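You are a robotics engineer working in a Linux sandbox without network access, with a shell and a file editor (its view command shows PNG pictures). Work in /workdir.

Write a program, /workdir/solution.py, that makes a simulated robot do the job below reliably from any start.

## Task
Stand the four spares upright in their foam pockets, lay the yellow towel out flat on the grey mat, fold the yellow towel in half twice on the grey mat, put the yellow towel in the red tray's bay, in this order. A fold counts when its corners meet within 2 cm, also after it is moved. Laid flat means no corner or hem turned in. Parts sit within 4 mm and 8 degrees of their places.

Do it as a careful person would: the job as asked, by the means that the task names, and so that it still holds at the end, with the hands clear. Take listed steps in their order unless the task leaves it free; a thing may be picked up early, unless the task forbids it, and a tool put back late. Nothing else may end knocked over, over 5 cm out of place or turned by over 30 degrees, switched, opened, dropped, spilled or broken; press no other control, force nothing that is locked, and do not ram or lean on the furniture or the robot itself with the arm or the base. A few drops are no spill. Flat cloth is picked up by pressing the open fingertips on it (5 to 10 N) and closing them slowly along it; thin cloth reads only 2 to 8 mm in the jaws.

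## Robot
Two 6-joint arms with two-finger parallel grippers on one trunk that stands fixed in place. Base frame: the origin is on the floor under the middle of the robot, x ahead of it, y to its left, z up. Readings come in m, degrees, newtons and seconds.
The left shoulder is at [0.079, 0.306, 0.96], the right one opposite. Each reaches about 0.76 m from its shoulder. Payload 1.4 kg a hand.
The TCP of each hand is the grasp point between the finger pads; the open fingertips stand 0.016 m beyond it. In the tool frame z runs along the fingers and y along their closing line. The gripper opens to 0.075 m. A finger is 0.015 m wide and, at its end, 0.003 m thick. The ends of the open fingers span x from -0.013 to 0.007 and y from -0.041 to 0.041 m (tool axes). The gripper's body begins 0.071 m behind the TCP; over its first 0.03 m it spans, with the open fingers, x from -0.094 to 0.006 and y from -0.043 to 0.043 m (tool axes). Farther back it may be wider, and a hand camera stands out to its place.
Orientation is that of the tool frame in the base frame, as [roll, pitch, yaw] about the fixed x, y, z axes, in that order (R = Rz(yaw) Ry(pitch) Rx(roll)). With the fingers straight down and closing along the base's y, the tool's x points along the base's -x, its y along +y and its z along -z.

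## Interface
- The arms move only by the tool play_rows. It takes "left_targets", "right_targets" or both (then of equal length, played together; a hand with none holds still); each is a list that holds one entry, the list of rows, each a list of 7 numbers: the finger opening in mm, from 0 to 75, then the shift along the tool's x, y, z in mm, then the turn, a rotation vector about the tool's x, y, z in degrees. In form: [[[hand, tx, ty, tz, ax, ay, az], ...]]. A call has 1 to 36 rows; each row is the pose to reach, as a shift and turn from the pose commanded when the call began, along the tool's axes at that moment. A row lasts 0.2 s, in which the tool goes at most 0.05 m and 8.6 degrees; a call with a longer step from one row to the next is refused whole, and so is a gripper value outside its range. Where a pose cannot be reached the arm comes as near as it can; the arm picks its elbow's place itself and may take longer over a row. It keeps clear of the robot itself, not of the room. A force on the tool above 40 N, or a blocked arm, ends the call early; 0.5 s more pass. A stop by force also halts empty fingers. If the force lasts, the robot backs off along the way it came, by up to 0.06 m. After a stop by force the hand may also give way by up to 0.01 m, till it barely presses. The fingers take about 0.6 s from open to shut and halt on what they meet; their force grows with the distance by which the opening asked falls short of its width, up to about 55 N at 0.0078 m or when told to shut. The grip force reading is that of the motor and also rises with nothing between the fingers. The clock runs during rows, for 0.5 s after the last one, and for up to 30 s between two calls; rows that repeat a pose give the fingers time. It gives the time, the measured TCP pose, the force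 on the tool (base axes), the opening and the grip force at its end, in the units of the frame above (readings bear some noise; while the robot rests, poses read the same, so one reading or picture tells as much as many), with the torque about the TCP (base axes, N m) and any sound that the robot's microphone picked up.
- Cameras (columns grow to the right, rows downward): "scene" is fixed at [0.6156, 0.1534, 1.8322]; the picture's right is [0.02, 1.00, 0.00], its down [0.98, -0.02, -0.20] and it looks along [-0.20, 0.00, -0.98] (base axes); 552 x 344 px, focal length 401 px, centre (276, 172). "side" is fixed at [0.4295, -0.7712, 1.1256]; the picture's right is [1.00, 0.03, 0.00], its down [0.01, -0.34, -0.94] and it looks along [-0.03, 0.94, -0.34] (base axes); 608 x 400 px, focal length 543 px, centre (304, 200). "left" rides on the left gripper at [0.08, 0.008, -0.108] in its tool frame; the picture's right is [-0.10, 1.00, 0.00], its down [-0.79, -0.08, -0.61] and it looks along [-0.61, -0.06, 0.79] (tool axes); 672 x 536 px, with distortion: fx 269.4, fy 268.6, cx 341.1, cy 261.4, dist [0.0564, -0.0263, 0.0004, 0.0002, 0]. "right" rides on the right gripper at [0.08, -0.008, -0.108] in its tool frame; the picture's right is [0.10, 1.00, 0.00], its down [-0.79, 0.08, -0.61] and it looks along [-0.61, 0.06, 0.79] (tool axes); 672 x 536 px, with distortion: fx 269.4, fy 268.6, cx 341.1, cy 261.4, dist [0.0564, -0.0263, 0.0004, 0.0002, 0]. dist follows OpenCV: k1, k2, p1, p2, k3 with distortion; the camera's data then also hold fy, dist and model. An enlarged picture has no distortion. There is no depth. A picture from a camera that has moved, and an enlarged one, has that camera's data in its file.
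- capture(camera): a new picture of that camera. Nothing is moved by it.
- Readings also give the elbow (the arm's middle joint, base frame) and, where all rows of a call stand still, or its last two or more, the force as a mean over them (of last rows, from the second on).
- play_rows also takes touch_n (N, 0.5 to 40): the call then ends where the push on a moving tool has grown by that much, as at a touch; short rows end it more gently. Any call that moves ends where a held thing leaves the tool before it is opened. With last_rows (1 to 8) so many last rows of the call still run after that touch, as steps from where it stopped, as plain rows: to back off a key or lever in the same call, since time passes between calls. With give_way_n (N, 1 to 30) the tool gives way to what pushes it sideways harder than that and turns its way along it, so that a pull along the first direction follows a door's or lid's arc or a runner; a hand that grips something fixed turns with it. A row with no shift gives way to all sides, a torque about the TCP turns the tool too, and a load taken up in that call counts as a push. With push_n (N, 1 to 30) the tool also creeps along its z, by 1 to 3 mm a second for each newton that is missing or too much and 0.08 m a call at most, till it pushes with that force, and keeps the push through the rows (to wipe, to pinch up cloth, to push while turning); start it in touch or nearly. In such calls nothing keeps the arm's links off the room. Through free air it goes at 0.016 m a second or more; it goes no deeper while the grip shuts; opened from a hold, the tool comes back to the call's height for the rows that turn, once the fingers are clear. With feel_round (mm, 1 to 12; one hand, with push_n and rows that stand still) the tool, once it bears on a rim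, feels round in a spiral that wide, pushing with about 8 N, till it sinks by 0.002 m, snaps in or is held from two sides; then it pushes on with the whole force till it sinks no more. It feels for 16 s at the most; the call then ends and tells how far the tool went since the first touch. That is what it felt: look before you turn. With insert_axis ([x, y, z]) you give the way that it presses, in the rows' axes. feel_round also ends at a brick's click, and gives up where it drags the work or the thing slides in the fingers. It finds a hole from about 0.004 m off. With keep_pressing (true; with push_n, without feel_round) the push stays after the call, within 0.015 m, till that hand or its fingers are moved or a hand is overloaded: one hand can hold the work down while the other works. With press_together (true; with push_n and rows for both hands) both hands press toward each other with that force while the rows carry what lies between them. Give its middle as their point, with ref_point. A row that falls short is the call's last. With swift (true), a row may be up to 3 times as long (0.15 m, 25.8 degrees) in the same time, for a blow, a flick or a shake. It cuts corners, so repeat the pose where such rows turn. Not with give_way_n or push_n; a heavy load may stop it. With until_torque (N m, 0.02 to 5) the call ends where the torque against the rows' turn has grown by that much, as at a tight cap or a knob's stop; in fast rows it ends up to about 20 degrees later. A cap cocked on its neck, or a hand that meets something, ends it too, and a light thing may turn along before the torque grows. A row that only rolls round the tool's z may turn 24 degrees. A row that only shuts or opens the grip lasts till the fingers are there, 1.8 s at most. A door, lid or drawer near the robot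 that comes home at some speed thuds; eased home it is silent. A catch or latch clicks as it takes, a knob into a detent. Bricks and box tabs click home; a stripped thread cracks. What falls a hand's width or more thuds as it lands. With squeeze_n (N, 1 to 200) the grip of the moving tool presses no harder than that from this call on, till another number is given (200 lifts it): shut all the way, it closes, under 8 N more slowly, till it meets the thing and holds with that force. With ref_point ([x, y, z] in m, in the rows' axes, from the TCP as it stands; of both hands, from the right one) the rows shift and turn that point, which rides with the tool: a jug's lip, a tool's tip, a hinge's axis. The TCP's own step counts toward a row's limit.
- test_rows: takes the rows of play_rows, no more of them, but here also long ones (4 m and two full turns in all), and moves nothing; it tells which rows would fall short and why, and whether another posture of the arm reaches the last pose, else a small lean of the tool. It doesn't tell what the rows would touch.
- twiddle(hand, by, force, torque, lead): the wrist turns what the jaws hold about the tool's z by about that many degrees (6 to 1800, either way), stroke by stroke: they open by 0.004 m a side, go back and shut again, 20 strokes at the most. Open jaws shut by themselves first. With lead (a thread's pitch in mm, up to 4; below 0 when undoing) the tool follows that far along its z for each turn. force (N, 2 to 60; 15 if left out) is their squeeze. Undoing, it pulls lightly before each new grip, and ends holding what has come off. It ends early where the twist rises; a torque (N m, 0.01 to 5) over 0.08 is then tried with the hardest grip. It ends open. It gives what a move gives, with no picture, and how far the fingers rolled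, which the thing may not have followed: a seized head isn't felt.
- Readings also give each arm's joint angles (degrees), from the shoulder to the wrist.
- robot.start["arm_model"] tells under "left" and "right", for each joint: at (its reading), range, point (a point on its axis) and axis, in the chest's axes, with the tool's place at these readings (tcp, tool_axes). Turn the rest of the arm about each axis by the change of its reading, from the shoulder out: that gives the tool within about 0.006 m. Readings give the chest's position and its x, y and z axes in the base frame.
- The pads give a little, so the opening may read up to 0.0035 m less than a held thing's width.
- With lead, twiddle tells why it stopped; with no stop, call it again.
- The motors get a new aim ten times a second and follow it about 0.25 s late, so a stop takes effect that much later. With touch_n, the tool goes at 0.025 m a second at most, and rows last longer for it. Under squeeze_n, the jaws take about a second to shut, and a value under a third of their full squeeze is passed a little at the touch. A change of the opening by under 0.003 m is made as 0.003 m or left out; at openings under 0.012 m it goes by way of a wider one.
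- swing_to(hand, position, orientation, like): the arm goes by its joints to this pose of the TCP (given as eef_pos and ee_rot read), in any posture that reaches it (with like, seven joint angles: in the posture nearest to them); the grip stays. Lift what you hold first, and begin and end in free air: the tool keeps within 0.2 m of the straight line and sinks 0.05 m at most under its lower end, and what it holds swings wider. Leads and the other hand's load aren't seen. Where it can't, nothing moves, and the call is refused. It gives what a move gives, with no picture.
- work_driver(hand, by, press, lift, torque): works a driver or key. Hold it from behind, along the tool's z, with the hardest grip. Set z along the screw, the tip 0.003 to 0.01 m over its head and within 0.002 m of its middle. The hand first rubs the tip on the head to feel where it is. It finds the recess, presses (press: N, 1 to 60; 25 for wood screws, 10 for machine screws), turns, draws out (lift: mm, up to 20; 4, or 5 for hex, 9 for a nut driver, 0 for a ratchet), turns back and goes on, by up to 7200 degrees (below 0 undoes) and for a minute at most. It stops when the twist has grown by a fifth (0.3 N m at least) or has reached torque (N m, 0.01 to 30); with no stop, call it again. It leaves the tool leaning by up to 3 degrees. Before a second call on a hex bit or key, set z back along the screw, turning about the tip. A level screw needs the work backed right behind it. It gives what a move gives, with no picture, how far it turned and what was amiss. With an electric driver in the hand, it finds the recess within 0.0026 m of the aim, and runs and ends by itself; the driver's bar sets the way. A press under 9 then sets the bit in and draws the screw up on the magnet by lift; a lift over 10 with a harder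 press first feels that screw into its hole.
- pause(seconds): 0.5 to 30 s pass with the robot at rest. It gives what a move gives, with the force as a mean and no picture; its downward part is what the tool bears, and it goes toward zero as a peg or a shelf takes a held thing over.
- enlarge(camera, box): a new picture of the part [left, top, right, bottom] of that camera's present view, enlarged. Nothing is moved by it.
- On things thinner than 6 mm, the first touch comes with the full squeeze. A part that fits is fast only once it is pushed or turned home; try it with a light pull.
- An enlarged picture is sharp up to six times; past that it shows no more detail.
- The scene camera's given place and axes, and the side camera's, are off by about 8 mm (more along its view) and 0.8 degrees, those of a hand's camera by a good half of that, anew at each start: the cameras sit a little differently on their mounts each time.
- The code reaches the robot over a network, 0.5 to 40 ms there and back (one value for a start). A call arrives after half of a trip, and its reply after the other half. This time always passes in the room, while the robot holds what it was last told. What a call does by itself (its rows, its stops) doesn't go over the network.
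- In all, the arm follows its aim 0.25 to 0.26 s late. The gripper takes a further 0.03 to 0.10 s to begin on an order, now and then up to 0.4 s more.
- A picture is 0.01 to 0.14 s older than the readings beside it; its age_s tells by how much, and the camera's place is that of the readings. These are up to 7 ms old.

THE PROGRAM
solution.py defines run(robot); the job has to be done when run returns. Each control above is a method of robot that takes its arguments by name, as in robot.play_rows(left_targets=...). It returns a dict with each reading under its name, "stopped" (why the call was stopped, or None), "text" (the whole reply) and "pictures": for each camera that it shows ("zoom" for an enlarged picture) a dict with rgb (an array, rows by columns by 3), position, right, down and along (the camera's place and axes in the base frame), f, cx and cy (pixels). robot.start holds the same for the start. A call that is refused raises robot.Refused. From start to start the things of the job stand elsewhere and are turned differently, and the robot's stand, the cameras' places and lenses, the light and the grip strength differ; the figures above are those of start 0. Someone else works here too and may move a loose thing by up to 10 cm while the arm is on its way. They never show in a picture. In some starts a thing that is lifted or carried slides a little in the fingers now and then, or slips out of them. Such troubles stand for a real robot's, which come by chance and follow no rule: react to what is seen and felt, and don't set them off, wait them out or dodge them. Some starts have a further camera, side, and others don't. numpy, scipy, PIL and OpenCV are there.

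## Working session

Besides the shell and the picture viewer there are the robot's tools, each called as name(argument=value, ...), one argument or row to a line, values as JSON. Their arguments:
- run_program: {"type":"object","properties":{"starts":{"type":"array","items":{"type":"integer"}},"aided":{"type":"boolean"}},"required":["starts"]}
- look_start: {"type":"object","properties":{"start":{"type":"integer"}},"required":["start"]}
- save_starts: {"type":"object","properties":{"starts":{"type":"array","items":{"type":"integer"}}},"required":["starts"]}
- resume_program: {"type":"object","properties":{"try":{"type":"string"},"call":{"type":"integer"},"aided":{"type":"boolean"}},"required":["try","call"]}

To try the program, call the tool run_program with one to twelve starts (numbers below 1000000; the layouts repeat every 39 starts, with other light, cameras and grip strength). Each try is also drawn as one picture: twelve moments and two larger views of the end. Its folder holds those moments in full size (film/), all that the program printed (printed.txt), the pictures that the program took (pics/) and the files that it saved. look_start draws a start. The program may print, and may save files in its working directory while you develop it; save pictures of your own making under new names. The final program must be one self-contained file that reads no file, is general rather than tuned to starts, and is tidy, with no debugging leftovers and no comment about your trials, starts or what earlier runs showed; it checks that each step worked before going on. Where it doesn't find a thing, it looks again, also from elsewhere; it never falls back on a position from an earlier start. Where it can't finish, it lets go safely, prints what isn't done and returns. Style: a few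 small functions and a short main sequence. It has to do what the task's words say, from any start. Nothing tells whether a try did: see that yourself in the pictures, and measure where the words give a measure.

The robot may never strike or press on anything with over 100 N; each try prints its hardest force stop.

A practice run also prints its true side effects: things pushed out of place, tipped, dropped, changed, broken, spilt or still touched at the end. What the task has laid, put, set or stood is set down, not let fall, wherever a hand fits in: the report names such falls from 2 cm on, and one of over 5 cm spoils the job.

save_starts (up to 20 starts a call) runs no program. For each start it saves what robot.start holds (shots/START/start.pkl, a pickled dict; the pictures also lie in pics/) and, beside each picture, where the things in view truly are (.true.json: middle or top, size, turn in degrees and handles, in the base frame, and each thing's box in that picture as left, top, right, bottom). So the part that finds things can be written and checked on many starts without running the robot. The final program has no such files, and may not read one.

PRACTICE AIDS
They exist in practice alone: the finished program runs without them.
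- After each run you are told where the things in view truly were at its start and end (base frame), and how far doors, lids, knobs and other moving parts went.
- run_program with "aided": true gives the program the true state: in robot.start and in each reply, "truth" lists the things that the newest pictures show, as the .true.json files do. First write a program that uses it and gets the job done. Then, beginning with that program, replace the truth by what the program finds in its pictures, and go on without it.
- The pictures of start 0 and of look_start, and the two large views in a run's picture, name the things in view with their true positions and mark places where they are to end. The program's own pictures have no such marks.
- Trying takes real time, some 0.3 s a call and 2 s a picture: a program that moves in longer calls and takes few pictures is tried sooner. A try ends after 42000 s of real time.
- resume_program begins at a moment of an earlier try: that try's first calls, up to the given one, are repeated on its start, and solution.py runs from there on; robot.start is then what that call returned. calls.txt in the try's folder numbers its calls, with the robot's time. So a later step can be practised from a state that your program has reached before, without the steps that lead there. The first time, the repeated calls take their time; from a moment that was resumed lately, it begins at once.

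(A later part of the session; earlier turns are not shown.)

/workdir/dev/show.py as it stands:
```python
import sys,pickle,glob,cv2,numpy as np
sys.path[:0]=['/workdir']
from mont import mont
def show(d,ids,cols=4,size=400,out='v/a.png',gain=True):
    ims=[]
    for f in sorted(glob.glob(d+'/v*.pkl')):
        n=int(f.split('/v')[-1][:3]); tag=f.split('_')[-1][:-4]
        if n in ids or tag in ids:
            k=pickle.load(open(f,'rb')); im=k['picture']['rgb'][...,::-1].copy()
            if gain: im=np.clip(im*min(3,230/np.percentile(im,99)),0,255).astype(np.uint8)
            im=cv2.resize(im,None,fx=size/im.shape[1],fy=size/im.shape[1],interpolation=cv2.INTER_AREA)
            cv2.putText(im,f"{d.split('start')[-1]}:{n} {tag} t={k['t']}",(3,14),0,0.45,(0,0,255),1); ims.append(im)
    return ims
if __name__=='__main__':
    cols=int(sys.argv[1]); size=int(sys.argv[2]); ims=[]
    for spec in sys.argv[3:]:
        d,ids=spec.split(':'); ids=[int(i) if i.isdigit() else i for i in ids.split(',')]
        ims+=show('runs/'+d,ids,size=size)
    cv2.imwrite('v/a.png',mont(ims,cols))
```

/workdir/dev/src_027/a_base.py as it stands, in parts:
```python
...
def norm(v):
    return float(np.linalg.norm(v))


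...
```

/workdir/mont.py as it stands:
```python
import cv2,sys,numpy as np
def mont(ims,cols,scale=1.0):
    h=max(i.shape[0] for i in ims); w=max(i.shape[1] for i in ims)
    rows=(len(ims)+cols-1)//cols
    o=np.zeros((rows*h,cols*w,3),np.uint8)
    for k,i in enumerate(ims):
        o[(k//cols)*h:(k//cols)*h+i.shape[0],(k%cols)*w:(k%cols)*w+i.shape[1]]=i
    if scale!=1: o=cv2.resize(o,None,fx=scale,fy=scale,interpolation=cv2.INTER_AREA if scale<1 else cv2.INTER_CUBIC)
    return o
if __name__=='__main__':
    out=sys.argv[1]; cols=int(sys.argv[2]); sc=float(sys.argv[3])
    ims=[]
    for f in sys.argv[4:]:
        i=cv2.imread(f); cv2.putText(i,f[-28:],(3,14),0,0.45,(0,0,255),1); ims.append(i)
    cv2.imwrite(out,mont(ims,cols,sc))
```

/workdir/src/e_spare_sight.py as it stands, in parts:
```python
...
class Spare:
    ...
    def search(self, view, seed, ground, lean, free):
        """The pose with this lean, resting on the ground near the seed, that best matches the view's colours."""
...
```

```bash
cd /workdir && cat dev/t46.py; python3 dev/t46.py 027 2>&1 | tail -60; python3 dev/corner.py 4 60 027_start40:127,130,136 027_start41:111 027_start42:119 027_start44:110,119 027_start48:123 027_start49:121; ls runs/027_start40/film runs/027_start40/*.png
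```

```text
# corner offsets (B,C,D relative to A) in the bundle's own frame, per step
import sys,re,glob,ast,itertools,numpy as np
def rot(a): return np.array([[np.cos(a),-np.sin(a)],[np.sin(a),np.cos(a)]])
for f in sorted(sum([glob.glob(f'runs/{r}_*/log.txt') for r in sys.argv[1:]],[])):
    step=None; order=None; out=[]; seen=set()
    for l in open(f):
        if l.startswith('STEP'): step=l.split()[1]; done=False; t=l.split()[2]
        m=re.search(r'(\[\[.*?\]\])',l) if l.startswith(('TOWEL','GLANCE')) else None
        if not m or step in (None,'spread_towel'): continue
        C=np.array(ast.literal_eval(m[1]),float); tag='end' if l.startswith('TOWEL') else ' '.join(l[7:].split(' [')[0].split()[:-1])
        if step=='fold_away':
            if tag=='drawn':
                far=np.argsort(C[:,2])[:2]; near=np.argsort(C[:,2])[2:]
                order=[max(far,key=lambda i:C[i,1]),max(near,key=lambda i:C[i,1]),min(near,key=lambda i:C[i,1]),min(far,key=lambda i:C[i,1])]
            if tag=='end' and order:
                A,B,Cc,D=C[order]; yaw=np.arctan2(*(A-D)[[1,0]])-np.pi/2; R=rot(yaw); A0=A
                print(f.split('/')[1],t,'fold1 B-A',((B-A)[:2]@R).round(),'C-D',((Cc-D)[:2]@R).round(),'yaw',round(np.degrees(yaw)))
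            continue
        if not order or tag not in ('placed','let go','end','closed'): continue
        A,B,Cc,D=C[order]
        if step in('stow',) or step=='turn_bundle' and tag=='end': R=rot(np.pi/2)
        s=[((p-A)[:2]@R).round().astype(int).tolist() for p in (B,Cc,D)]; sp=max(np.linalg.norm((a-b)[:2]) for a,b in itertools.combinations(C,2))
        if step=='fold_across' and tag=='closed': print('     closed C-D',((Cc-D)[:2]@R).round(), l.split(']]')[1].strip(), 'D',D); continue
        print(f"     {step[:6]:6} {tag:7} B,C,D {str(s):38} z {C[order][:,2].astype(int)} spread {sp:.0f}",'A moved '+str(((A-A0)[:2]@R).round()) if step=='fold_across' else '')
027_start39 482.7 fold1 B-A [2. 7.] C-D [23. 17.] yaw -4
027_start40 471.3 fold1 B-A [-5.  8.] C-D [-4.  3.] yaw -2
     closed C-D [1. 4.] {'left': ([-135, -136, 7], 0.0056)} D [ -78. -155.    8.]
     fold_a placed  B,C,D [[-5, 7], [3, 2], [-2, -5]]            z [ 3 10 20 24] spread 12 A moved [-2.  4.]
     fold_a let go  B,C,D [[-5, 7], [3, 2], [2, -4]]             z [ 3 10 13 19] spread 13 A moved [-2.  4.]
     fold_a end     B,C,D [[-5, 7], [3, 2], [2, -4]]             z [ 3 10 13 19] spread 13 A moved [-2.  4.]
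     turn_b end     B,C,D [[-6, 7], [3, 3], [5, -5]]             z [ 3 10 14 19] spread 16 
     stow   closed  B,C,D [[-1, -6], [5, 0], [4, -9]]            z [10 16 36 45] spread 10 
     stow   placed  B,C,D [[1, -5], [10, 14], [9, 10]]           z [ 6 10 36 45] spread 21 
     stow   end     B,C,D [[-3, -3], [8, 11], [6, 9]]            z [ 7 12 37 44] spread 18 
027_start41 386.0 fold1 B-A [-0.  4.] C-D [4. 3.] yaw -1
     closed C-D [8. 2.] {'left': ([-111, -140, 8], 0.006)} D [ -60. -160.    3.]
     fold_a placed  B,C,D [[0, 4], [13, -2], [0, -11]]           z [ 3 12 17 22] spread 16 A moved [0. 0.]
     fold_a let go  B,C,D [[0, 3], [13, -3], [1, -13]]           z [ 3 12 17 23] spread 16 A moved [-1.  4.]
     fold_a end     B,C,D [[0, 3], [13, -3], [1, -13]]           z [ 3 12 17 23] spread 16 A moved [-1.  4.]
027_start42 464.2 fold1 B-A [1. 7.] C-D [6. 4.] yaw -2
     closed C-D [14.  5.] {'left': ([-122, -118, 7], 0.0043)} D [ -74. -140.    5.]
     fold_a placed  B,C,D [[1, 5], [11, 7], [-19, -23]]          z [ 3 12 26 54] spread 42 A moved [-2. -2.]
     fold_a let go  B,C,D [[1, 4], [13, 8], [0, -6]]             z [ 3 10 15 23] spread 19 A moved [-2. -1.]
     fold_a end     B,C,D [[1, 4], [13, 8], [0, -6]]             z [ 3 10 15 23] spread 19 A moved [-2. -1.]
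027_start44 398.6 fold1 B-A [-1.  5.] C-D [2. 1.] yaw -2
     closed C-D [8. 4.] {'left': ([-74, -140, 6], 0.0044)} D [ -23. -171.    3.]
     fold_a placed  B,C,D [[-1, 2], [6, 5], [-18, -28]]          z [ 3 11 18 57] spread 41 A moved [-0.  3.]
     fold_a let go  B,C,D [[-1, 2], [7, 5], [3, -7]]             z [ 3 10 16 21] spread 13 A moved [-0.  3.]
     fold_a end     B,C,D [[-1, 2], [7, 5], [3, -7]]             z [ 3 10 16 21] spread 13 A moved [-0.  3.]
     turn_b end     B,C,D [[-1, 2], [7, 5], [5, -6]]             z [ 3  9 15 21] spread 11 
     stow   closed  B,C,D [[-1, 2], [4, 5], [1, 3]]              z [16 25 35 37] spread 6 
     stow   placed  B,C,D [[-1, 6], [4, 12], [1, 11]]            z [19 28 36 39] spread 13 
     stow   end     B,C,D [[0, 4], [11, 6], [9, 1]]              z [ 7 12 16 23] spread 13 
027_start48 443.9 fold1 B-A [-2.  8.] C-D [7. 6.] yaw 2
     closed C-D [ 2. -9.] {'left': ([6, -127, 6], 0.0063)} D [  53. -142.   10.]
     fold_a placed  B,C,D [[-2, 4], [0, 29], [-10, -15]]         z [ 3  7 20 43] spread 45 A moved [-2. -8.]
     fold_a let go  B,C,D [[-2, 5], [10, 33], [-6, 1]]           z [ 3  7 15 37] spread 35 A moved [-1. -9.]
     fold_a end     B,C,D [[-2, 5], [10, 33], [-6, 1]]           z [ 3  7 15 37] spread 35 A moved [-1. -9.]
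027_start49 370.9 fold1 B-A [-6.  7.] C-D [2. 3.] yaw -2
     closed C-D [13.  2.] {'left': ([-136, -132, 7], 0.0067)} D [ -96. -160.    3.]
     fold_a placed  B,C,D [[-6, 5], [5, 14], [-13, 0]]           z [ 3  9 13 30] spread 23 A moved [-6. -2.]
     fold_a let go  B,C,D [[-5, 5], [9, 14], [-7, 1]]            z [ 3  9 12 22] spread 21 A moved [-7. -2.]
     fold_a end     B,C,D [[-5, 5], [9, 14], [-7, 1]]            z [ 3  9 12 22] spread 21 A moved [-7. -2.]
027_start53 540.6 fold1 B-A [-0.  9.] C-D [-1.  1.] yaw -1
     closed C-D [9. 4.] {'left': ([-19, -146, 7], 0.0054)} D [  32. -169.    4.]
     fold_a placed  B,C,D [[-2, 8], [3, -1], [-9, -7]]           z [ 3 10 24 29] spread 17 A moved [2. 2.]
     fold_a let go  B,C,D [[-2, 8], [4, 0], [-4, -8]]            z [ 3 10 18 23] spread 16 A moved [1. 8.]
     fold_a end     B,C,D [[-2, 8], [4, 0], [-4, -8]]            z [ 3 10 18 23] spread 16 A moved [1. 8.]
     turn_b end     B,C,D [[-3, 7], [5, 0], [-2, -8]]            z [ 3 10 16 22] spread 15 
     stow   closed  B,C,D [[-2, -5], [7, -5], [0, -7]]           z [11 30 36 37] spread 9 
     stow   placed  B,C,D [[-2, 1], [7, 3], [0, 2]]              z [14 33 39 41] spread 9 
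     stow   end     B,C,D [[-7, 13], [0, 10], [-6, 6]]           z [ 7 13 20 26] spread 15 
027_start58 461.7 fold1 B-A [8. 5.] C-D [3. 2.] yaw -5
runs/027_start40/film.png

runs/027_start40/film:
00_0s.png
01_29s.png
02_58s.png
03_81s.png
04_116s.png
05_152s.png
06_205s.png
07_265s.png
08_328s.png
09_409s.png
10_507s.png
11_597s.png
```

View /workdir/v/a.png

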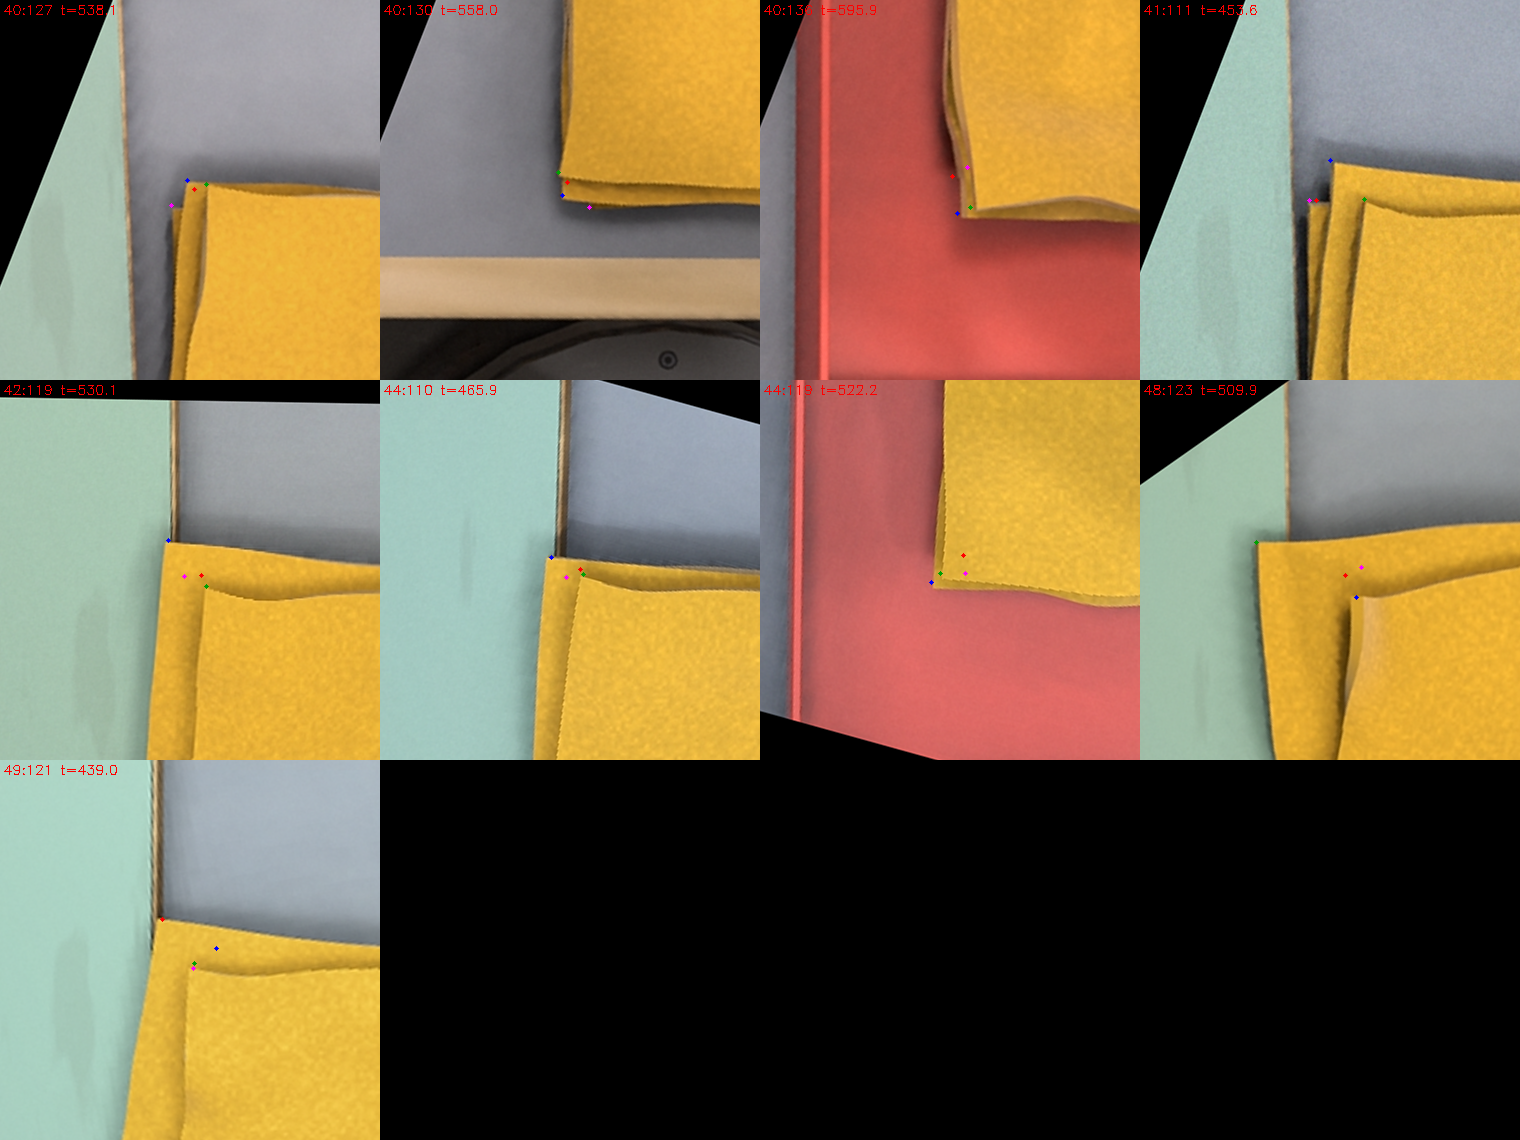

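```bash
cd /workdir && awk '/STEP fold_away/,/RESULT/' runs/027_start39/log.txt | cut -c1-220; awk '/STEP fold_away/,/STEP spread/' runs/027_start58/log.txt | grep -E "GLANCE|FOLD|MISFIT|folded|TOWEL" | cut -c1-220
```

```text
STEP fold_away 482.7
pinch left [-189, 204, 0] [ 0.9988 -0.0485  0.    ] 0.0 True 0.018 pitch 0 lean 7
pinch right [-212, -140, 0] [ 0.9988 -0.0485  0.    ] 0.0 True 0.018 pitch 0 lean 7
   t=490.7 left p=[0.347  0.3836 0.795 ] e=[-3.3 -1.  -1.5] r=[-0.1  0.6  0.1] tilt=6 F=[0.7 0.9 2.8] w=0.0252 g=0.0 dq=[ 0.1  0.1  0.2  0.3 -0.   0.2]
   t=490.7 right p=[0.3263 0.0425 0.7988] e=[-0.8  1.3  2.3] r=[ 0.1 -0.1  0. ] tilt=7 F=[-0.1 -0.4  1.7] w=0.0254 g=0.1 dq=[ 0.2 -0.2 -0.2  0.3  0.   0.1]
   look left 128 d [-0.3 -0.2 -0.2] [ 0.   0.1 -0. ] sd [0.6 0.4 1.2]
   view 105 left
   hem 0.0 0.5
   look right 123 d [-0.3 -0.5 -0.3] [ 0.   0.  -0.1] sd [0.5 0.3 1. ]
   view 106 right
   hem 1.0 0.48
   t=492.4 left p=[0.3502 0.384  0.7516] e=[-0.  -0.7 -0.9] r=[-0.1  0.3  0.1] tilt=7 F=[ 0.2 -0.9  1.7] w=0.0252 g=0.1 dq=[ 0.1  0.3 -0.3  0.2 -0.   0.2]
   t=492.4 right p=[0.328  0.0428 0.7534] e=[-0.1  1.7  0.9] r=[ 0.3 -0.3  0.1] tilt=7 F=[-0.4  0.3  1. ] w=0.0254 g=0.0 dq=[ 0.2 -0.2  0.2 -0.4  0.1  0. ]
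   t=494.0 left p=[0.3484 0.3848 0.739 ] e=[-1.9  0.2  2.5] r=[ 0.1  0.1 -0.1] tilt=7 F=[-0.8 -3.2  8.1] w=0.025 g=0.1 dq=[-0.1 -0.8  0.4  0.5  0.1 -0.2]
   t=494.0 right p=[0.3281 0.0415 0.7374] e=[-0.   0.4  0.9] r=[0.1 0.  0. ] tilt=7 F=[-1.8 -0.7  2.8] w=0.0254 g=0.1 dq=[-0.  -0.1  0.   0.  -0.1 -0. ]
   t=496.7 left p=[0.3553 0.3846 0.7389] e=[-4.5  0.4  2.8] r=[0.3 1.5 0.2] tilt=5 F=[-3.8 -0.3 17.1] w=0.0086 g=23.6 dq=[ 0.1 -0.4 -0.7  2.5  0.5  0.3]
   t=496.7 right p=[0.3328 0.0434 0.7362] e=[-4.8  2.7  0.1] r=[-0.3  0.6  0. ] tilt=6 F=[-5.1 -3.1 10.3] w=0.0029 g=55.4 dq=[ 0.5  0.5 -1.1  1.2 -0.3  0.5]
   grip 497.5 [(0.0086, 23.0), (0.0029, 55.4)] None
GLANCE closed 497.5 [[-201, -151, 15], [32, -170, 6], [81, 198, 7], [-181, 219, 5]] {'left': ([-178, 203, 4], 0.0086), 'right': ([-201, -138, 1], 0.0029)}
   t=499.2 left p=[0.3685 0.3832 0.7711] e=[ 1.2 -0.9  2.2] r=[-0.1 -0.2  0.2] tilt=7 F=[-0.6  0.2 -2.6] w=0.0023 g=55.2 dq=[ 0.2 -0.3 -0.3  0.4 -0.   0.4]
   t=499.2 right p=[0.3475 0.0442 0.7677] e=[2.7 1.4 1.4] r=[ 0.4 -0.3  0.3] tilt=7 F=[ 0.2  1.  -2.1] w=0.0029 g=55.3 dq=[-0.1 -0.1 -0.1 -0.3 -0.  -0.5]
   held [(0.0023, 55.2), (0.0029, 55.3)]
   t=501.8 left p=[0.2631 0.3711 0.8793] e=[ 3.9 -0.6  4.3] r=[-0.1 -1.1 -0.3] tilt=1 F=[ 1.7 -1.3 -0.3] w=0.0023 g=54.6 dq=[ 0.  -0.7 -0.6  0.2 -0.3 -0.2]
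   t=501.8 right p=[0.2619 0.0335 0.8747] e=[ 2.7  1.4 -0.3] r=[ 0.3 -0.5 -0.3] tilt=1 F=[2.9 5.4 0.7] w=0.0029 g=54.7 dq=[-0.1  0.1 -0.2 -0.4  0.3  0.2]
   view 107 zoom
GLANCE drawn 501.8 [[-272, -160, 151], [-105, -177, 6], [-74, 193, 6], [-272, 204, 147]] {'left': ([-270, 190, 144], 0.0023), 'right': ([-272, -148, 140], 0.0029)}
FOLD left start [-187, 217, 3] end [-76, 191, 3] b [-74, 184, 0] w 0.0023
FOLD right start [-208, -153, 3] end [-107, -173, 3] b [-113, -158, 0] w 0.0029
   t=505.3 left p=[0.4136 0.3691 0.8059] e=[ 5.3 -0.5  0.4] r=[-0.1 -1.8 -0. ] tilt=27 F=[-6.   0.3  0.7] w=0.0023 g=54.9 dq=[ 0.  -0.8  0.5 -1.5 -0.2 -0.1]
   t=505.3 right p=[0.4097 0.0308 0.7762] e=[5.6 5.8 5.9] r=[ 1.1 -1.6  0.3] tilt=20 F=[-4.2 -1.8  1.7] w=0.0029 g=55.4 dq=[ 0.2 -0.5 -0.7 -0.7  0.2 -0.1]
GLANCE arched 505.3 [[-121, -165, 51], [-106, -177, 6], [-74, 193, 6], [-117, 202, 73]] {'left': ([-120, 188, 71], 0.0023), 'right': ([-124, -150, 41], 0.0029)}
   look left 53 d [-0.5 -0.6 -1.2] [0.  0.  0.3] sd [1.4 0.4 1.8]
   view 108 left
   look right 66 d [0.9 0.1 0.5] [ 0.1 -0.4  0.3] sd [1.2 0.3 0.8]
   view 109 right
   t=508.0 left p=[0.4574 0.3649 0.7515] e=[-2.4 -0.2  5.5] r=[0.1 1.  0.1] tilt=28 F=[-7.8 -0.2  2.6] w=0.0023 g=54.8 dq=[ 0.   0.3 -1.4  2.2  0.   0.2]
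   t=508.0 right p=[0.4228 0.0274 0.7469] e=[2.3 3.8 0.9] r=[ 0.5 -0.6  0.1] tilt=19 F=[-7.5 -3.1  2.8] w=0.0029 g=54.9 dq=[ 0.2  0.4 -1.1 -0.1 -0.1  0. ]
   t=508.9 left p=[0.4558 0.3652 0.7531] e=[-4.   0.   7.1] r=[0.3 0.9 0.4] tilt=28 F=[ 5.8 -0.6  1.3] w=0.0023 g=55.6 dq=[ 0.  -0.5 -0.1  1.6  0.1  0.6]
   t=508.9 right p=[0.4227 0.0262 0.7491] e=[2.2 2.6 3.1] r=[ 0.6 -0.7  0.1] tilt=19 F=[ 5.2  5.2 -0.1] w=0.0029 g=55.2 dq=[ 0.1 -0.7  0.6 -0.8 -0.1 -0. ]
GLANCE placed 508.9 [[-110, -170, 22], [-96, -178, 3], [-66, 191, 2], [-72, 199, 20]] {'left': ([-78, 184, 18], 0.0023), 'right': ([-111, -155, 14], 0.0029)}
   lean [np.float64(28.0), np.float64(13.0)]
   grip 510.3 [(0.0164, 0.2), (0.0158, 0.0)] None
   t=511.1 left p=[0.472  0.3653 0.7569] e=[4.3 0.7 0.1] r=[ 0.1 -0.8  0.1] tilt=24 F=[-0.2  0.4 -1.5] w=0.0164 g=0.1 dq=[-0.1  0.3 -1.  -0.1  0.   0.1]
   t=511.1 right p=[0.4272 0.0254 0.7522] e=[-0.7 -1.7 -2.8] r=[-0.1  0.2 -0.1] tilt=19 F=[ 6.4  4.6 -0.9] w=0.016 g=0.0 dq=[-0.1 -0.4  1.4 -0.8 -0.  -0. ]
   t=513.1 left p=[0.5108 0.3612 0.807 ] e=[ 7.4 -0.4  2.8] r=[-0.2 -1.3 -0. ] tilt=15 F=[-1.4  0.3 -2.4] w=0.0304 g=0.1 dq=[-0.   0.5 -1.9  0.1 -0.2 -0.1]
   t=513.1 right p=[0.4559 0.0245 0.8088] e=[ 3.3 -0.4  2.4] r=[ 0.  -0.5 -0. ] tilt=20 F=[ 3.9  3.4 -0.5] w=0.0298 g=0.1 dq=[-0.1  0.5 -1.5  0.6  0.3 -0.2]
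GLANCE let go 513.1 [[-67, -162, 14], [-91, -178, 3], [-68, 191, 3], [-66, 198, 12]] {}
   t=520.5 left p=[0.1129 0.5137 0.9854] e=[0.3 0.2 5.4] r=[ 1.4 -0.1 -0.6] tilt=1 F=[ 1.3  0.1 -1.9] w=0.0304 g=0.0 dq=[ 0.3 -1.2 -0.3  0.2  0.2 -0.3]
   t=520.5 right p=[ 0.2719 -0.3561  0.9845] e=[-0.8  0.6  4.5] r=[-0.1 -1.   0. ] tilt=1 F=[ 0.7  0.9 -2.4] w=0.0298 g=0.0 dq=[ 0.  -1.1 -0.1  0.2 -0.1  0. ]
   view 110 zoom
TOWEL 110 520.5 box [148. 380.] at [-144.   13.] yaw -0.6 area 0.501 TRUE [[-67, -162, 14], [-91, -178, 3], [-68, 191, 3], [-66, 198, 12]] open 0.51 d01,12,23,30,02,13=[29, 369, 7, 360, 353, 377]
   view 111 zoom
folded? [ 6.6 -1.4] 0.91
   view 112 zoom
MISFIT 112 2 true 7 seen 2 with covered 11 [[-67, 198, 14], [-69, 198, 6], [-67, 197, 6], [-67, 197, 6], [-76, 191, 3]]
   view 113 zoom
MISFIT 113 2 true 29 seen 31 with covered 44 [[-64, -165, 14], [-92, -177, 6], [-72, -167, 6], [-70, -165, 6], [-107, -173, 3]]
flat? [0.1476 0.3796] -0.6 0.501 0.0161 [0.5, 0.8, 0.9, 1.5] -0.0068 [-0.0726 -0.0085  0.003 ]
SPREAD fold_away 113 [7, 29] {}
RESULT True False 520.5
GLANCE closed 475.7 [[-82, -172, 3], [146, -181, 9], [180, 187, 3], [-84, 200, 5]] {'left': ([-82, 183, 3], 0.0079), 'right': ([-84, -163, 3], 0.0038)}
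GLANCE drawn 480.1 [[-165, -159, 139], [1, -176, 9], [31, 189, 3], [-169, 205, 141]] {'left': ([-168, 188, 142], 0.0033), 'right': ([-167, -152, 141], 0.0037)}
FOLD left start [-90, 196, 3] end [28, 184, 3] b [31, 180, 0] w 0.0033
FOLD right start [-93, -180, 3] end [-1, -177, 3] b [-7, -165, 0] w 0.0037
GLANCE arched 483.3 [[-21, -167, 35], [1, -176, 9], [30, 189, 3], [-12, 198, 75]] {'left': ([-17, 182, 72], 0.0033), 'right': ([-22, -161, 38], 0.0037)}
GLANCE placed 486.7 [[-6, -169, 12], [-1, -177, 6], [34, 188, 2], [35, 197, 15]] {'left': ([28, 179, 15], 0.0034), 'right': ([-6, -163, 13], 0.0037)}
GLANCE let go 490.6 [[4, -175, 18], [1, -177, 6], [30, 190, 3], [38, 194, 9]] {}
TOWEL 133 497.5 box [142. 376.] at [-44.   9.] yaw -2.6 area 0.497 TRUE [[4, -175, 18], [1, -177, 6], [30, 190, 3], [38, 194, 9]] open 0.5 d01,12,23,30,02,13=[4, 368, 9, 371, 366, 373]
folded? [ 1.5 -4.8] 0.943
MISFIT 135 2 true 9 seen 3 with covered 11 [[34, 190, 14], [36, 193, 6], [36, 193, 6], [36, 192, 6], [28, 184, 3]]
MISFIT 136 2 true 4 seen 34 with covered 34 [[8, -177, 14], [-2, -181, 6], [3, -179, 6], [18, -153, 6], [-1, -177, 3]]
```

```bash
cd /workdir && python3 dev/show.py 4 380 027_start39:103,104,105,106,107,108,109,110 027_start39:95,99 027_start40:104,108
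```

```text
(no output)
```

View /workdir/v/a.png

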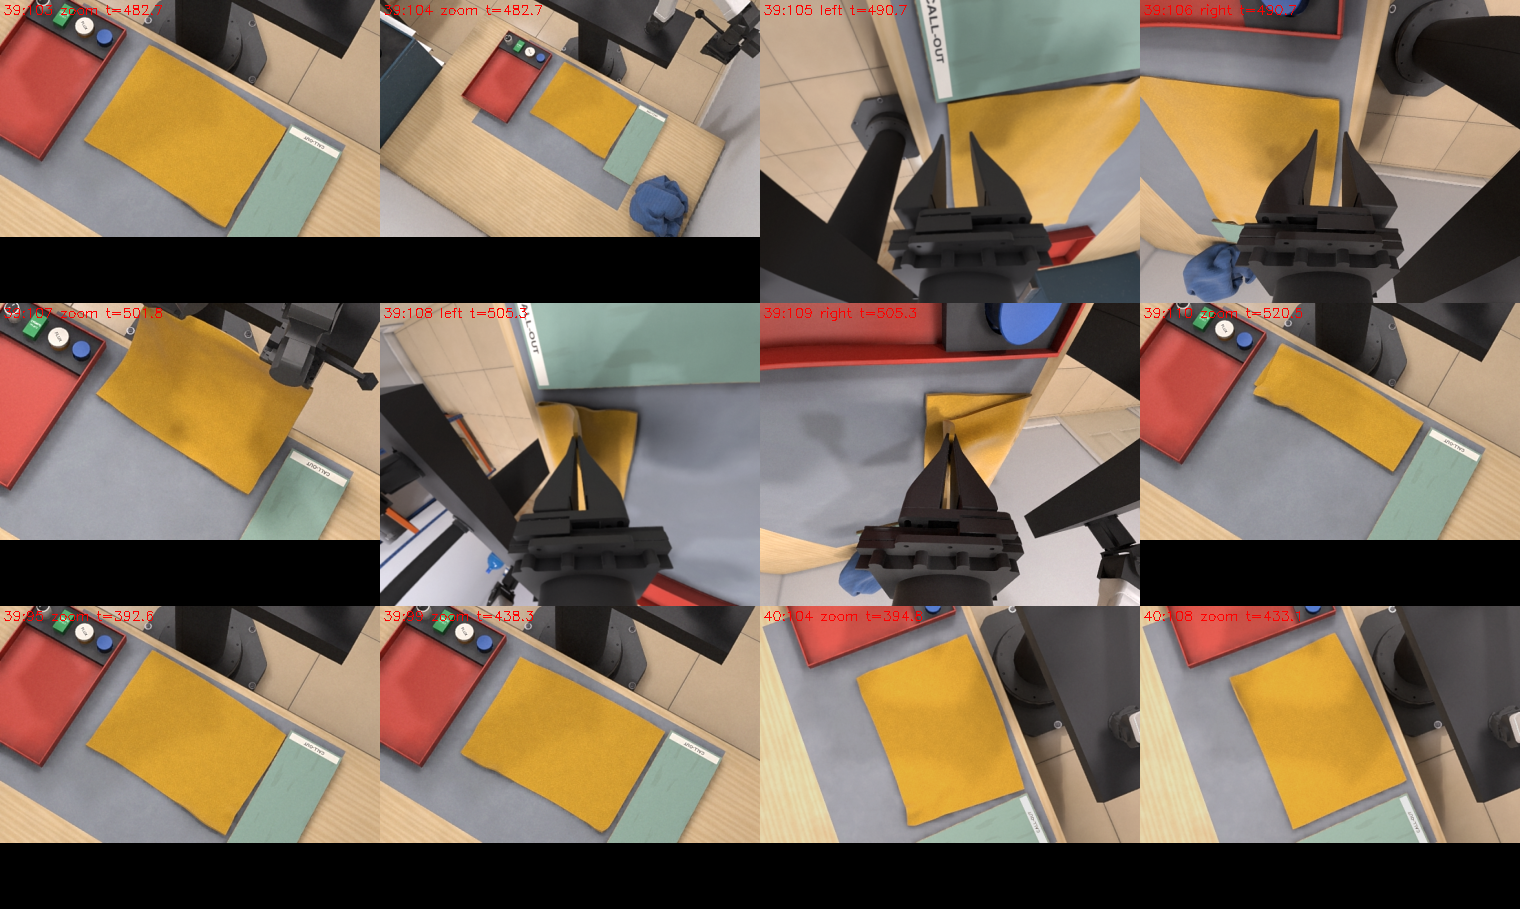

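```bash
cd /workdir && cat > dev/t53.py <<'E'
# fold 1: cloth consumed by the pinch vs the final error
import sys,re,glob,ast,numpy as np
for f in sorted(sum([glob.glob(f'runs/{r}_*/log.txt') for r in sys.argv[1:]],[])):
    step=None; G={}
    for l in open(f):
        if l.startswith('STEP'): step=l.split()[1]; G={'flat':last}; F={}; n=0
        m=re.search(r'(\[\[.*?\]\])',l) if l.startswith(('TOWEL','GLANCE')) else None
        if step=='fold_away' and l.startswith('   t=') and 'closed' not in G:
            h=l.split()[1]; F[h]=(re.search(r'e=(\[.*?\])',l)[1],re.search(r'F=(\[.*?\])',l)[1])
        if not m: continue
        C=np.array(ast.literal_eval(m[1]),float); last=C; tag='end' if l.startswith('TOWEL') else ' '.join(l[7:].split(' [')[0].split()[:-1])
        if step!='fold_away': continue
        G[tag]=C
        if tag in('closed','drawn','placed'): G[tag+'h']=ast.literal_eval(l[l.index('{'):])
        if tag=='end' and 'drawn' in G and 'closed' in G:
            D=G['drawn']; far=np.argsort(D[:,2])[:2]; near=np.argsort(D[:,2])[2:]
            for h,pick in (('left',max),('right',min)):
                a,b=pick(far,key=lambda i:D[i,1]),pick(near,key=lambda i:D[i,1])
                if h not in G['drawnh'] or h not in G['closedh']: continue
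                H=np.array(G['drawnh'][h][0])
                print(f.split('/')[1][:12].ljust(12),h[0],'far moved',(G['closed'][a]-G['flat'][a])[:2],'corner-hand',G['closed'][b]-G['closedh'][h][0],'free %.0f'%np.linalg.norm((D[a]-H)[[0,2]]),'w',G['closedh'][h][1],G['drawnh'][h][1],'| end',(C[b]-C[a]),F[h])
            step=None
E
python3 dev/t53.py 024 025 026 027 | cut -c1-220
```

```text
024_start0   l far moved [-2.  0.] corner-hand [-3. 15.  1.] free 244 w 0.0079 0.0024 | end [-5.  3.  6.] ('[-4.4 -0.   1.9]', '[-3.3 -1.  16.5]')
024_start0   r far moved [-2. -1.] corner-hand [ -2. -13.   9.] free 229 w 0.007 0.0024 | end [-2.  2.  5.] ('[-6.2 -0.6  2.3]', '[-4.6 -2.8 11.6]')
024_start1   l far moved [-2.  1.] corner-hand [-4. 16.  1.] free 241 w 0.0088 0.0024 | end [-5.  4.  7.] ('[-7.2 -0.9  2.4]', '[-4.3 -2.9 20. ]')
024_start1   r far moved [-2. -2.] corner-hand [ -1. -13.   2.] free 241 w 0.0088 0.0024 | end [-1.  1.  6.] ('[-7.7 -0.4  2. ]', '[-4.9 -0.9 11.6]')
024_start10  l far moved [0. 0.] corner-hand [-2. 14.  0.] free 249 w 0.0067 0.0011 | end [-22.  -3.  22.] ('[-0.6  1.1  3.2]', '[-3.   0.2 16.5]')
024_start10  r far moved [-4.  0.] corner-hand [ -3. -15.   2.] free 227 w 0.007 0.0022 | end [-3.  5.  7.] ('[-7.7  1.2  2.8]', '[-3.8 -1.8 11.1]')
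024_start12  l far moved [-2. -1.] corner-hand [-5. 16.  2.] free 246 w 0.0077 0.0024 | end [ 0. -3.  7.] ('[-6.5 -0.7  2.1]', '[-5.3 -3.3 19.5]')
024_start12  r far moved [-18.  -6.] corner-hand [ 1. -9.  0.] free 217 w 0.0046 0.0042 | end [9. 3. 7.] ('[-4.8  0.3  2. ]', '[-4.7 -1.5 12.4]')
024_start17  l far moved [0. 0.] corner-hand [-2. 16.  1.] free 240 w 0.0076 0.0024 | end [-4. -1.  6.] ('[-3.5  0.4  3.7]', '[-5.2 -1.5 16.7]')
024_start17  r far moved [-6. -3.] corner-hand [ -5. -13.   2.] free 239 w 0.0087 0.0024 | end [-3.  0.  5.] ('[-10.3   0.2   2.5]', '[-5.4 -1.2 13. ]')
024_start2   l far moved [ 0. -1.] corner-hand [-5. 16.  0.] free 242 w 0.0079 0.0025 | end [0. 3. 8.] ('[-4.5  0.4  3.9]', '[-5.4 -1.5 18.7]')
024_start2   r far moved [-18.  -4.] corner-hand [  2. -12.   2.] free 218 w 0.0029 0.0029 | end [14.  1. 12.] ('[-5.6  0.5  1.9]', '[-3.3 -3.  11.1]')
024_start3   l far moved [-1.  1.] corner-hand [-2. 15.  2.] free 219 w 0.0067 0.0015 | end [166. 128.   0.] ('[-6.7 -0.   0.9]', '[-3.8 -3.5 17.1]')
024_start3   r far moved [0. 0.] corner-hand [-1. -8.  1.] free 242 w 0.0078 0.0022 | end [184. -48.   2.] ('[-9.8 -3.7  2.3]', '[-5.1 -1.5 13.8]')
024_start6   l far moved [-4.  1.] corner-hand [-7. 15.  0.] free 247 w 0.0084 0.0024 | end [-4.  2.  7.] ('[-7.6  0.3  3.4]', '[-5.2 -4.2 22.3]')
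024_start6   r far moved [ 0. -1.] corner-hand [  0. -15.   0.] free 235 w 0.0081 0.0024 | end [-6.  2.  4.] ('[-7.9 -1.2  3.4]', '[-5.2 -1.9 13. ]')
024_start7   l far moved [1. 0.] corner-hand [-1.  5. 14.] free 242 w 0.002 0.002 | end [2. 1. 9.] ('[ 3.3 -2.1  1. ]', '[-3.  -2.  12.2]')
024_start7   r far moved [-3. -2.] corner-hand [ -2. -12.   3.] free 238 w 0.0078 0.0024 | end [2. 4. 8.] ('[-9.   0.4  2. ]', '[-4.9 -2.8 10.8]')
024_start9   l far moved [0. 0.] corner-hand [-2. 17.  1.] free 243 w 0.0083 0.0026 | end [-2.  2.  8.] ('[-4.4  0.2  2.4]', '[-4.9 -1.6 15.7]')
024_start9   r far moved [-6. -3.] corner-hand [ -4. -15.   4.] free 240 w 0.0086 0.0026 | end [ 0.  3. 10.] ('[-8.3  0.7  2.3]', '[-4.5 -1.6 11.4]')
026_start17  l far moved [0. 0.] corner-hand [-3. 16.  1.] free 244 w 0.0083 0.0024 | end [-5.  8.  9.] ('[-5.9  0.3  4. ]', '[-5.2 -2.  16.8]')
026_start17  r far moved [-2. -3.] corner-hand [ -5. -16.   1.] free 232 w 0.0085 0.0027 | end [6. 8. 5.] ('[-6.3  1.3  3.5]', '[-5.1 -1.8 11.9]')
026_start2   l far moved [0. 1.] corner-hand [-4. 12. -1.] free 245 w 0.0079 0.0025 | end [-8. 12. 10.] ('[-4.4  2.7  4. ]', '[-4.9 -2.8 20.9]')
026_start2   r far moved [-1.  0.] corner-hand [  0. -16.   3.] free 236 w 0.0065 0.0025 | end [ 7.  8. 13.] ('[-8.7 -0.6  3.2]', '[-4.6 -3.2 11.2]')
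026_start45  l far moved [-2. -4.] corner-hand [-5. 17.  0.] free 246 w 0.0069 0.0028 | end [-4.  9.  6.] ('[-6.6  0.2  3.7]', '[-6.  -2.2 23.5]')
026_start45  r far moved [-24.  -7.] corner-hand [  0. -16.   1.] free 227 w 0.0076 0.0025 | end [35. 22.  5.] ('[-7.  -0.5  3.6]', '[-4.5 -3.  11.2]')
026_start45  l far moved [0. 0.] corner-hand [-4. 14.  3.] free 244 w 0.0083 0.0023 | end [-5. 10.  9.] ('[-4.5  0.3  2.8]', '[-4.7 -1.3 20.3]')
026_start45  r far moved [-3. -2.] corner-hand [  0. -19.   2.] free 235 w 0.0083 0.0023 | end [ 7. 11.  8.] ('[-8.8  1.2  3.1]', '[-4.6 -2.5 11.8]')
026_start48  l far moved [-3.  1.] corner-hand [-3. 17.  1.] free 244 w 0.0083 0.0025 | end [-5.  8.  6.] ('[-6.4 -0.1  2.4]', '[-3.9 -3.8 17.5]')
026_start48  r far moved [0. 0.] corner-hand [  0. -14.  -1.] free 235 w 0.0075 0.0025 | end [-1.  4.  6.] ('[-7.5 -1.   2. ]', '[-4.4 -1.5 13.5]')
026_start6   l far moved [-1. -1.] corner-hand [-5. 14.  0.] free 244 w 0.0057 0.0024 | end [-6.  7.  7.] ('[-5.7  1.1  4.4]', '[-5.8 -2.4 24.1]')
026_start6   r far moved [-17.  -3.] corner-hand [  2. -11.   1.] free 222 w 0.0033 0.003 | end [14.  7.  7.] ('[-4.   1.8  2.4]', '[-4.2 -2.7 11.2]')
026_start80  l far moved [-1. -1.] corner-hand [-6. 16.  1.] free 243 w 0.0078 0.0025 | end [ 2. 10.  8.] ('[-4.1 -1.   1.9]', '[-5.2 -3.  20.7]')
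026_start80  r far moved [-18.  -6.] corner-hand [  2. -15.   3.] free 225 w 0.0067 0.0024 | end [36. 19.  2.] ('[-6.3 -1.1  2.6]', '[-5.  -2.5 11.9]')
026_start84  l far moved [0. 0.] corner-hand [-5. 15. -1.] free 247 w 0.0082 0.0023 | end [-4.  7.  7.] ('[-5.   1.1  4.4]', '[-6.5 -2.7 22.8]')
026_start84  r far moved [-4. -2.] corner-hand [ -1. -14.   1.] free 242 w 0.0062 0.0023 | end [2. 8. 7.] ('[-7.1  3.1  4.2]', '[-4.4 -2.2 11.5]')
026_start9   l far moved [0. 0.] corner-hand [-3. 16.  1.] free 245 w 0.0077 0.0032 | end [-8.  9.  8.] ('[-3.7  1.4  2.6]', '[-5.4 -2.4 19.5]')
026_start9   r far moved [-5. -2.] corner-hand [ -3. -12.   1.] free 233 w 0.007 0.0026 | end [3. 6. 4.] ('[-7.9  1.5  3.5]', '[-5.1 -1.9 12.7]')
027_start39  l far moved [ 3. -8.] corner-hand [-3. 16.  1.] free 240 w 0.0086 0.0023 | end [2. 7. 9.] ('[-4.5  0.4  2.8]', '[-3.8 -0.3 17.1]')
027_start39  r far moved [-32.  -9.] corner-hand [  0. -13.  14.] free 214 w 0.0029 0.0029 | end [24. 16. 11.] ('[-4.8  2.7  0.1]', '[-5.1 -3.1 10.3]')
027_start40  l far moved [0. 0.] corner-hand [-3. 17.  2.] free 244 w 0.0081 0.0025 | end [-5.  8.  7.] ('[-6.1 -0.3  1.2]', '[-5.2 -2.1 16.7]')
027_start40  r far moved [0. 0.] corner-hand [ -1. -15.   2.] free 234 w 0.0067 0.0034 | end [-4.  3.  4.] ('[-7.8  1.2  2.7]', '[-4.2 -1.  11.7]')
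027_start41  l far moved [0. 0.] corner-hand [-4. 16.  1.] free 246 w 0.0081 0.0024 | end [ 0.  4. 10.] ('[-3.9  0.9  1.5]', '[-4.8 -1.7 16.7]')
027_start41  r far moved [0. 0.] corner-hand [ -2. -17.   1.] free 242 w 0.0069 0.0024 | end [4. 3. 7.] ('[-8.3  0.9  3. ]', '[-3.6 -2.  11.8]')
027_start42  l far moved [1. 0.] corner-hand [-6. 16.  3.] free 239 w 0.0076 0.0014 | end [ 1.  7. 13.] ('[-6.5  0.1  1.3]', '[-4.4 -5.1 20.8]')
027_start42  r far moved [0. 0.] corner-hand [ -2. -12.   1.] free 240 w 0.0076 0.0025 | end [6. 4. 8.] ('[-8.1 -2.1  1.7]', '[-4.7 -1.3 11.3]')
027_start44  l far moved [0. 0.] corner-hand [-4. 17.  1.] free 246 w 0.0075 0.0013 | end [-1.  5.  9.] ('[-3.9  0.2  1.6]', '[-5.8 -2.3 20.4]')
027_start44  r far moved [-4. -2.] corner-hand [ -3. -19.   2.] free 241 w 0.0083 0.0023 | end [2. 1. 7.] ('[-9.2  0.   2.4]', '[-4.9 -3.1 11.3]')
027_start48  l far moved [-5.  1.] corner-hand [-5. 17. -2.] free 239 w 0.0085 0.0025 | end [-2.  8.  3.] ('[-9.2 -0.8  2.6]', '[-5.8 -2.7 22.7]')
027_start48  r far moved [-2. -3.] corner-hand [  0. -11.   2.] free 240 w 0.009 0.0025 | end [7. 6. 8.] ('[-6.6 -5.7  1.4]', '[-6.4 -1.3 12.6]')
027_start49  l far moved [1. 0.] corner-hand [-4. 11. -2.] free 244 w 0.008 0.0025 | end [-6.  7.  9.] ('[-3.   0.8  3.4]', '[-3.7 -0.9 16.9]')
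027_start49  r far moved [ 0. -1.] corner-hand [ -3. -16.   3.] free 235 w 0.0076 0.0025 | end [2. 3. 9.] ('[-7.9  0.9  1.8]', '[-4.3 -3.  10. ]')
027_start53  l far moved [-2.  2.] corner-hand [-3. 14.  2.] free 237 w 0.0078 0.0024 | end [0. 9. 8.] ('[-7.5  1.   2. ]', '[-5.3 -1.8 18.1]')
027_start53  r far moved [0. 0.] corner-hand [ -1. -17.   4.] free 235 w 0.0063 0.0024 | end [-1.  1.  7.] ('[-7.7  0.4  1.9]', '[-4.4 -4.2 11.2]')
027_start58  l far moved [ 2. -9.] corner-hand [-2. 17.  2.] free 243 w 0.0079 0.0033 | end [8. 4. 6.] ('[-7.5  0.4  2.2]', '[-5.1 -4.1 21.7]')
027_start58  r far moved [-34. -10.] corner-hand [ 2. -9.  0.] free 214 w 0.0038 0.0037 | end [ 3.  2. 12.] ('[-5.3  2.7  2.3]', '[-3.5 -1.6 11.3]')
```

```bash
cd /workdir && awk '/STEP fold_away/,/GLANCE drawn/' runs/024_start12/log.txt | cut -c1-200; grep -h "^WALL" runs/024_start12/log.txt runs/026_start45/log.txt | cut -c1-400; cat dev/zoomv.py
```

```text
STEP fold_away 308.8
pinch left [-94, 167, 0] [0.9985 0.0544 0.    ] 0.0 True 0.018 pitch 0 lean 7
pinch right [-71, -181, 0] [0.9985 0.0544 0.    ] 0.0 True 0.018 pitch 0 lean 7
   t=315.9 left p=[0.2926 0.3055 0.7953] e=[-2.6 -1.  -1.2] r=[-0.4  0.5  0.1] tilt=6 F=[0.  1.1 1.4] w=0.0248 g=0.0 dq=[ 0.   0.1  0.1  0.2 -0.4  0.2]
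   t=315.9 right p=[ 0.3176 -0.0392  0.7972] e=[-0.6  1.5  0.7] r=[ 0.2  0.1 -0.1] tilt=7 F=[0.1 0.  2.4] w=0.0254 g=0.1 dq=[ 0.1  0.  -0.2  0.2 -0.2  0.2]
   look left 105 d [-0.2  0.2 -0.1] [-0.   0.1  0.1] sd [1.4 0.3 0.8]
   view 43 left
   hem 0.5 0.49
   look right 154 d [-0.5  0.1  0.1] [ 0.  -0.   0.1] sd [0.4 0.2 0.3]
   view 44 right
   hem -0.5 0.51
   t=317.4 left p=[0.2941 0.3061 0.7598] e=[-1.6 -0.5 -1.7] r=[-0.3  0.5  0.2] tilt=6 F=[0.2 0.8 1.7] w=0.0248 g=0.0 dq=[-0.1  0.4 -0.1  0.1 -0.4  0.1]
   t=317.4 right p=[ 0.3169 -0.0405  0.7619] e=[-0.8  0.3  0.4] r=[ 0.1 -0.1  0.2] tilt=7 F=[0.6 1.1 1.7] w=0.0254 g=0.0 dq=[ 0.1 -0.2  0.3 -0.2  0.  -0.1]
   t=319.2 left p=[0.2928 0.3078 0.7383] e=[-2.8  1.2  1.8] r=[ 0.4  0.4 -0.1] tilt=6 F=[-1.4 -1.  10.6] w=0.0246 g=0.1 dq=[ 0.1 -0.6  0.2  0.9  0.3 -0. ]
   t=319.2 right p=[ 0.3167 -0.0424  0.7381] e=[-1.  -1.6  1.6] r=[-0.4  0.1  0.4] tilt=7 F=[-0.7  1.1  4.5] w=0.0254 g=0.1 dq=[ 0.1 -0.3  0.2  0.4  0.1 -0.4]
   look left 75 d [ 1.2 -0.5 -0.2] [-0.1 -0.1 -0.2] sd [1.6 0.2 0.9]
   view 45 left
   look right 134 d [ 0.9 -0.7  0.3] [ 0.1 -0.1 -0.3] sd [0.3 0.1 0.4]
   view 46 right
   t=322.1 left p=[0.2987 0.3064 0.7382] e=[-6.5 -0.7  2.1] r=[0.7 2.1 0.2] tilt=5 F=[-5.3 -3.3 19.5] w=0.0077 g=28.4 dq=[ 0.7 -0.1 -1.   3.3  0.4  0.8]
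   t=322.1 right p=[ 0.3224 -0.04    0.7381] e=[-4.8  0.3  2. ] r=[-0.6  0.8 -0.1] tilt=6 F=[-4.7 -1.5 12.4] w=0.0046 g=9.9 dq=[ 0.5 -0.  -0.5  1.5 -0.2  0.6]
   grip 322.8 [(0.0077, 28.3), (0.0046, 9.9)] None
   look left 89 d [-1.   1.   0.1] [0.3 0.2 0. ] sd [1.6 0.2 0.8]
   view 47 left
   look right 134 d [-0.2 -0.6  0.4] [-0.3 -0.   0.2] sd [0.3 0.1 0.4]
   view 48 right
GLANCE closed 322.8 [[-60, -189, 4], [182, -183, 12], [179, 192, 3], [-91, 184, 5]] {'left': ([-86, 168, 3], 0.0077), 'right': ([-61, -180, 4], 0.0046)}
   t=324.8 left p=[0.3119 0.3068 0.7709] e=[ 2.1 -1.3  2.6] r=[-0.4 -0.2 -0.4] tilt=7 F=[-0.6 -0.8 -1.9] w=0.0024 g=58.2 dq=[-0.1 -0.5 -0.4  0.6 -0.4 -0.4]
   t=324.8 right p=[ 0.3353 -0.0388  0.7687] e=[1.1 1.1 0.2] r=[-0.1  0.1  0.3] tilt=7 F=[-0.4  1.5 -2.8] w=0.0042 g=6.9 dq=[-0.   0.3 -0.6  0.4 -0.1 -0.3]
   held [(0.0024, 58.2), (0.0042, 6.9)]
   t=327.3 left p=[0.2422 0.3266 0.878 ] e=[ 2.2 -0.3  3. ] r=[-0.  -1.   0.1] tilt=1 F=[2.7 1.1 0.4] w=0.0024 g=57.9 dq=[ 0.1 -0.9 -0.1 -0.1  0.1  0.2]
   t=327.3 right p=[ 0.2427 -0.0178  0.8771] e=[2.7 1.6 2.1] r=[ 0.7 -0.5  0.3] tilt=1 F=[3.7 3.1 0. ] w=0.0042 g=7.0 dq=[-0.1 -0.4  0.  -0.5  0.1 -0.5]
   view 49 zoom
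GLANCE drawn 327.3 [[-141, -164, 140], [32, -183, 11], [61, 186, 3], [-145, 202, 145]] {'left': ([-141, 187, 143], 0.0024), 'right': ([-141, -157, 142], 0.0042)}
WALL Wed Dec 30 23:31:50 2026 12 {'gap': 0.007, 'press': 7.0, 'push': 3.0, 'scoop': 0.44, 'loose': 0.001, 'tab1': 0.018, 'short1': {'left': 0.004, 'right': 0.011}, 'reach1': 0.235, 'arch1': ((0.2, 0.5), (0.5, 0.48), (0.78, 0.3), (0.93, 0.15)), 'lean1': 0.5, 'end1': 0.011, 'inset2': 0.018, 'tab2': 0.023, 'short2': 0.009, 'aside2': 0.0, 'reach2': 0.33, 'arch2': ((0.2, 0.3), (0.5, 0.5), (0.75, 0.38),
WALL Thu Dec 31 01:06:00 2026 4 {'gap': 0.007, 'press': 7.0, 'push': 3.0, 'scoop': 0.44, 'loose': 0.001, 'tab1': 0.018, 'shear': 0.006, 'short1': {'left': 0.001, 'right': 0.008}, 'reach1': 0.235, 'arch1': ((0.2, 0.5), (0.5, 0.48), (0.78, 0.3), (0.93, 0.15)), 'lean1': 0.5, 'end1': 0.011, 'inset2': 0.045, 'tab2': 0.03, 'short2': 0.015, 'aside2': 0.0, 'swing2': 0.0, 'reach2': 0.33, 'arch2': ((0.2, 0.
import sys,pickle,glob,cv2,numpy as np
sys.path[:0]=['/workdir']
from mont import mont
# usage: zoomv.py cols x0,y0,x1,y1 scale run:ids ...
cols=int(sys.argv[1]); x0,y0,x1,y1=map(int,sys.argv[2].split(',')); sc=float(sys.argv[3]); ims=[]
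for spec in sys.argv[4:]:
    d,ids=spec.split(':')
    for n in ids.split(','):
        k=pickle.load(open(glob.glob(f'runs/{d}/v{int(n):03d}_*.pkl')[0],'rb')); im=k['picture']['rgb'][...,::-1]
        im=np.clip(im*min(3,240/np.percentile(im,99)),0,255).astype(np.uint8)[y0:y1,x0:x1]
        im=cv2.resize(im,None,fx=sc,fy=sc,interpolation=cv2.INTER_CUBIC); cv2.putText(im,f"{d.split('start')[-1]}:{n} t={k['t']}",(3,14),0,0.45,(0,0,255),1); ims.append(im)
cv2.imwrite('v/a.png',mont(ims,cols))
```

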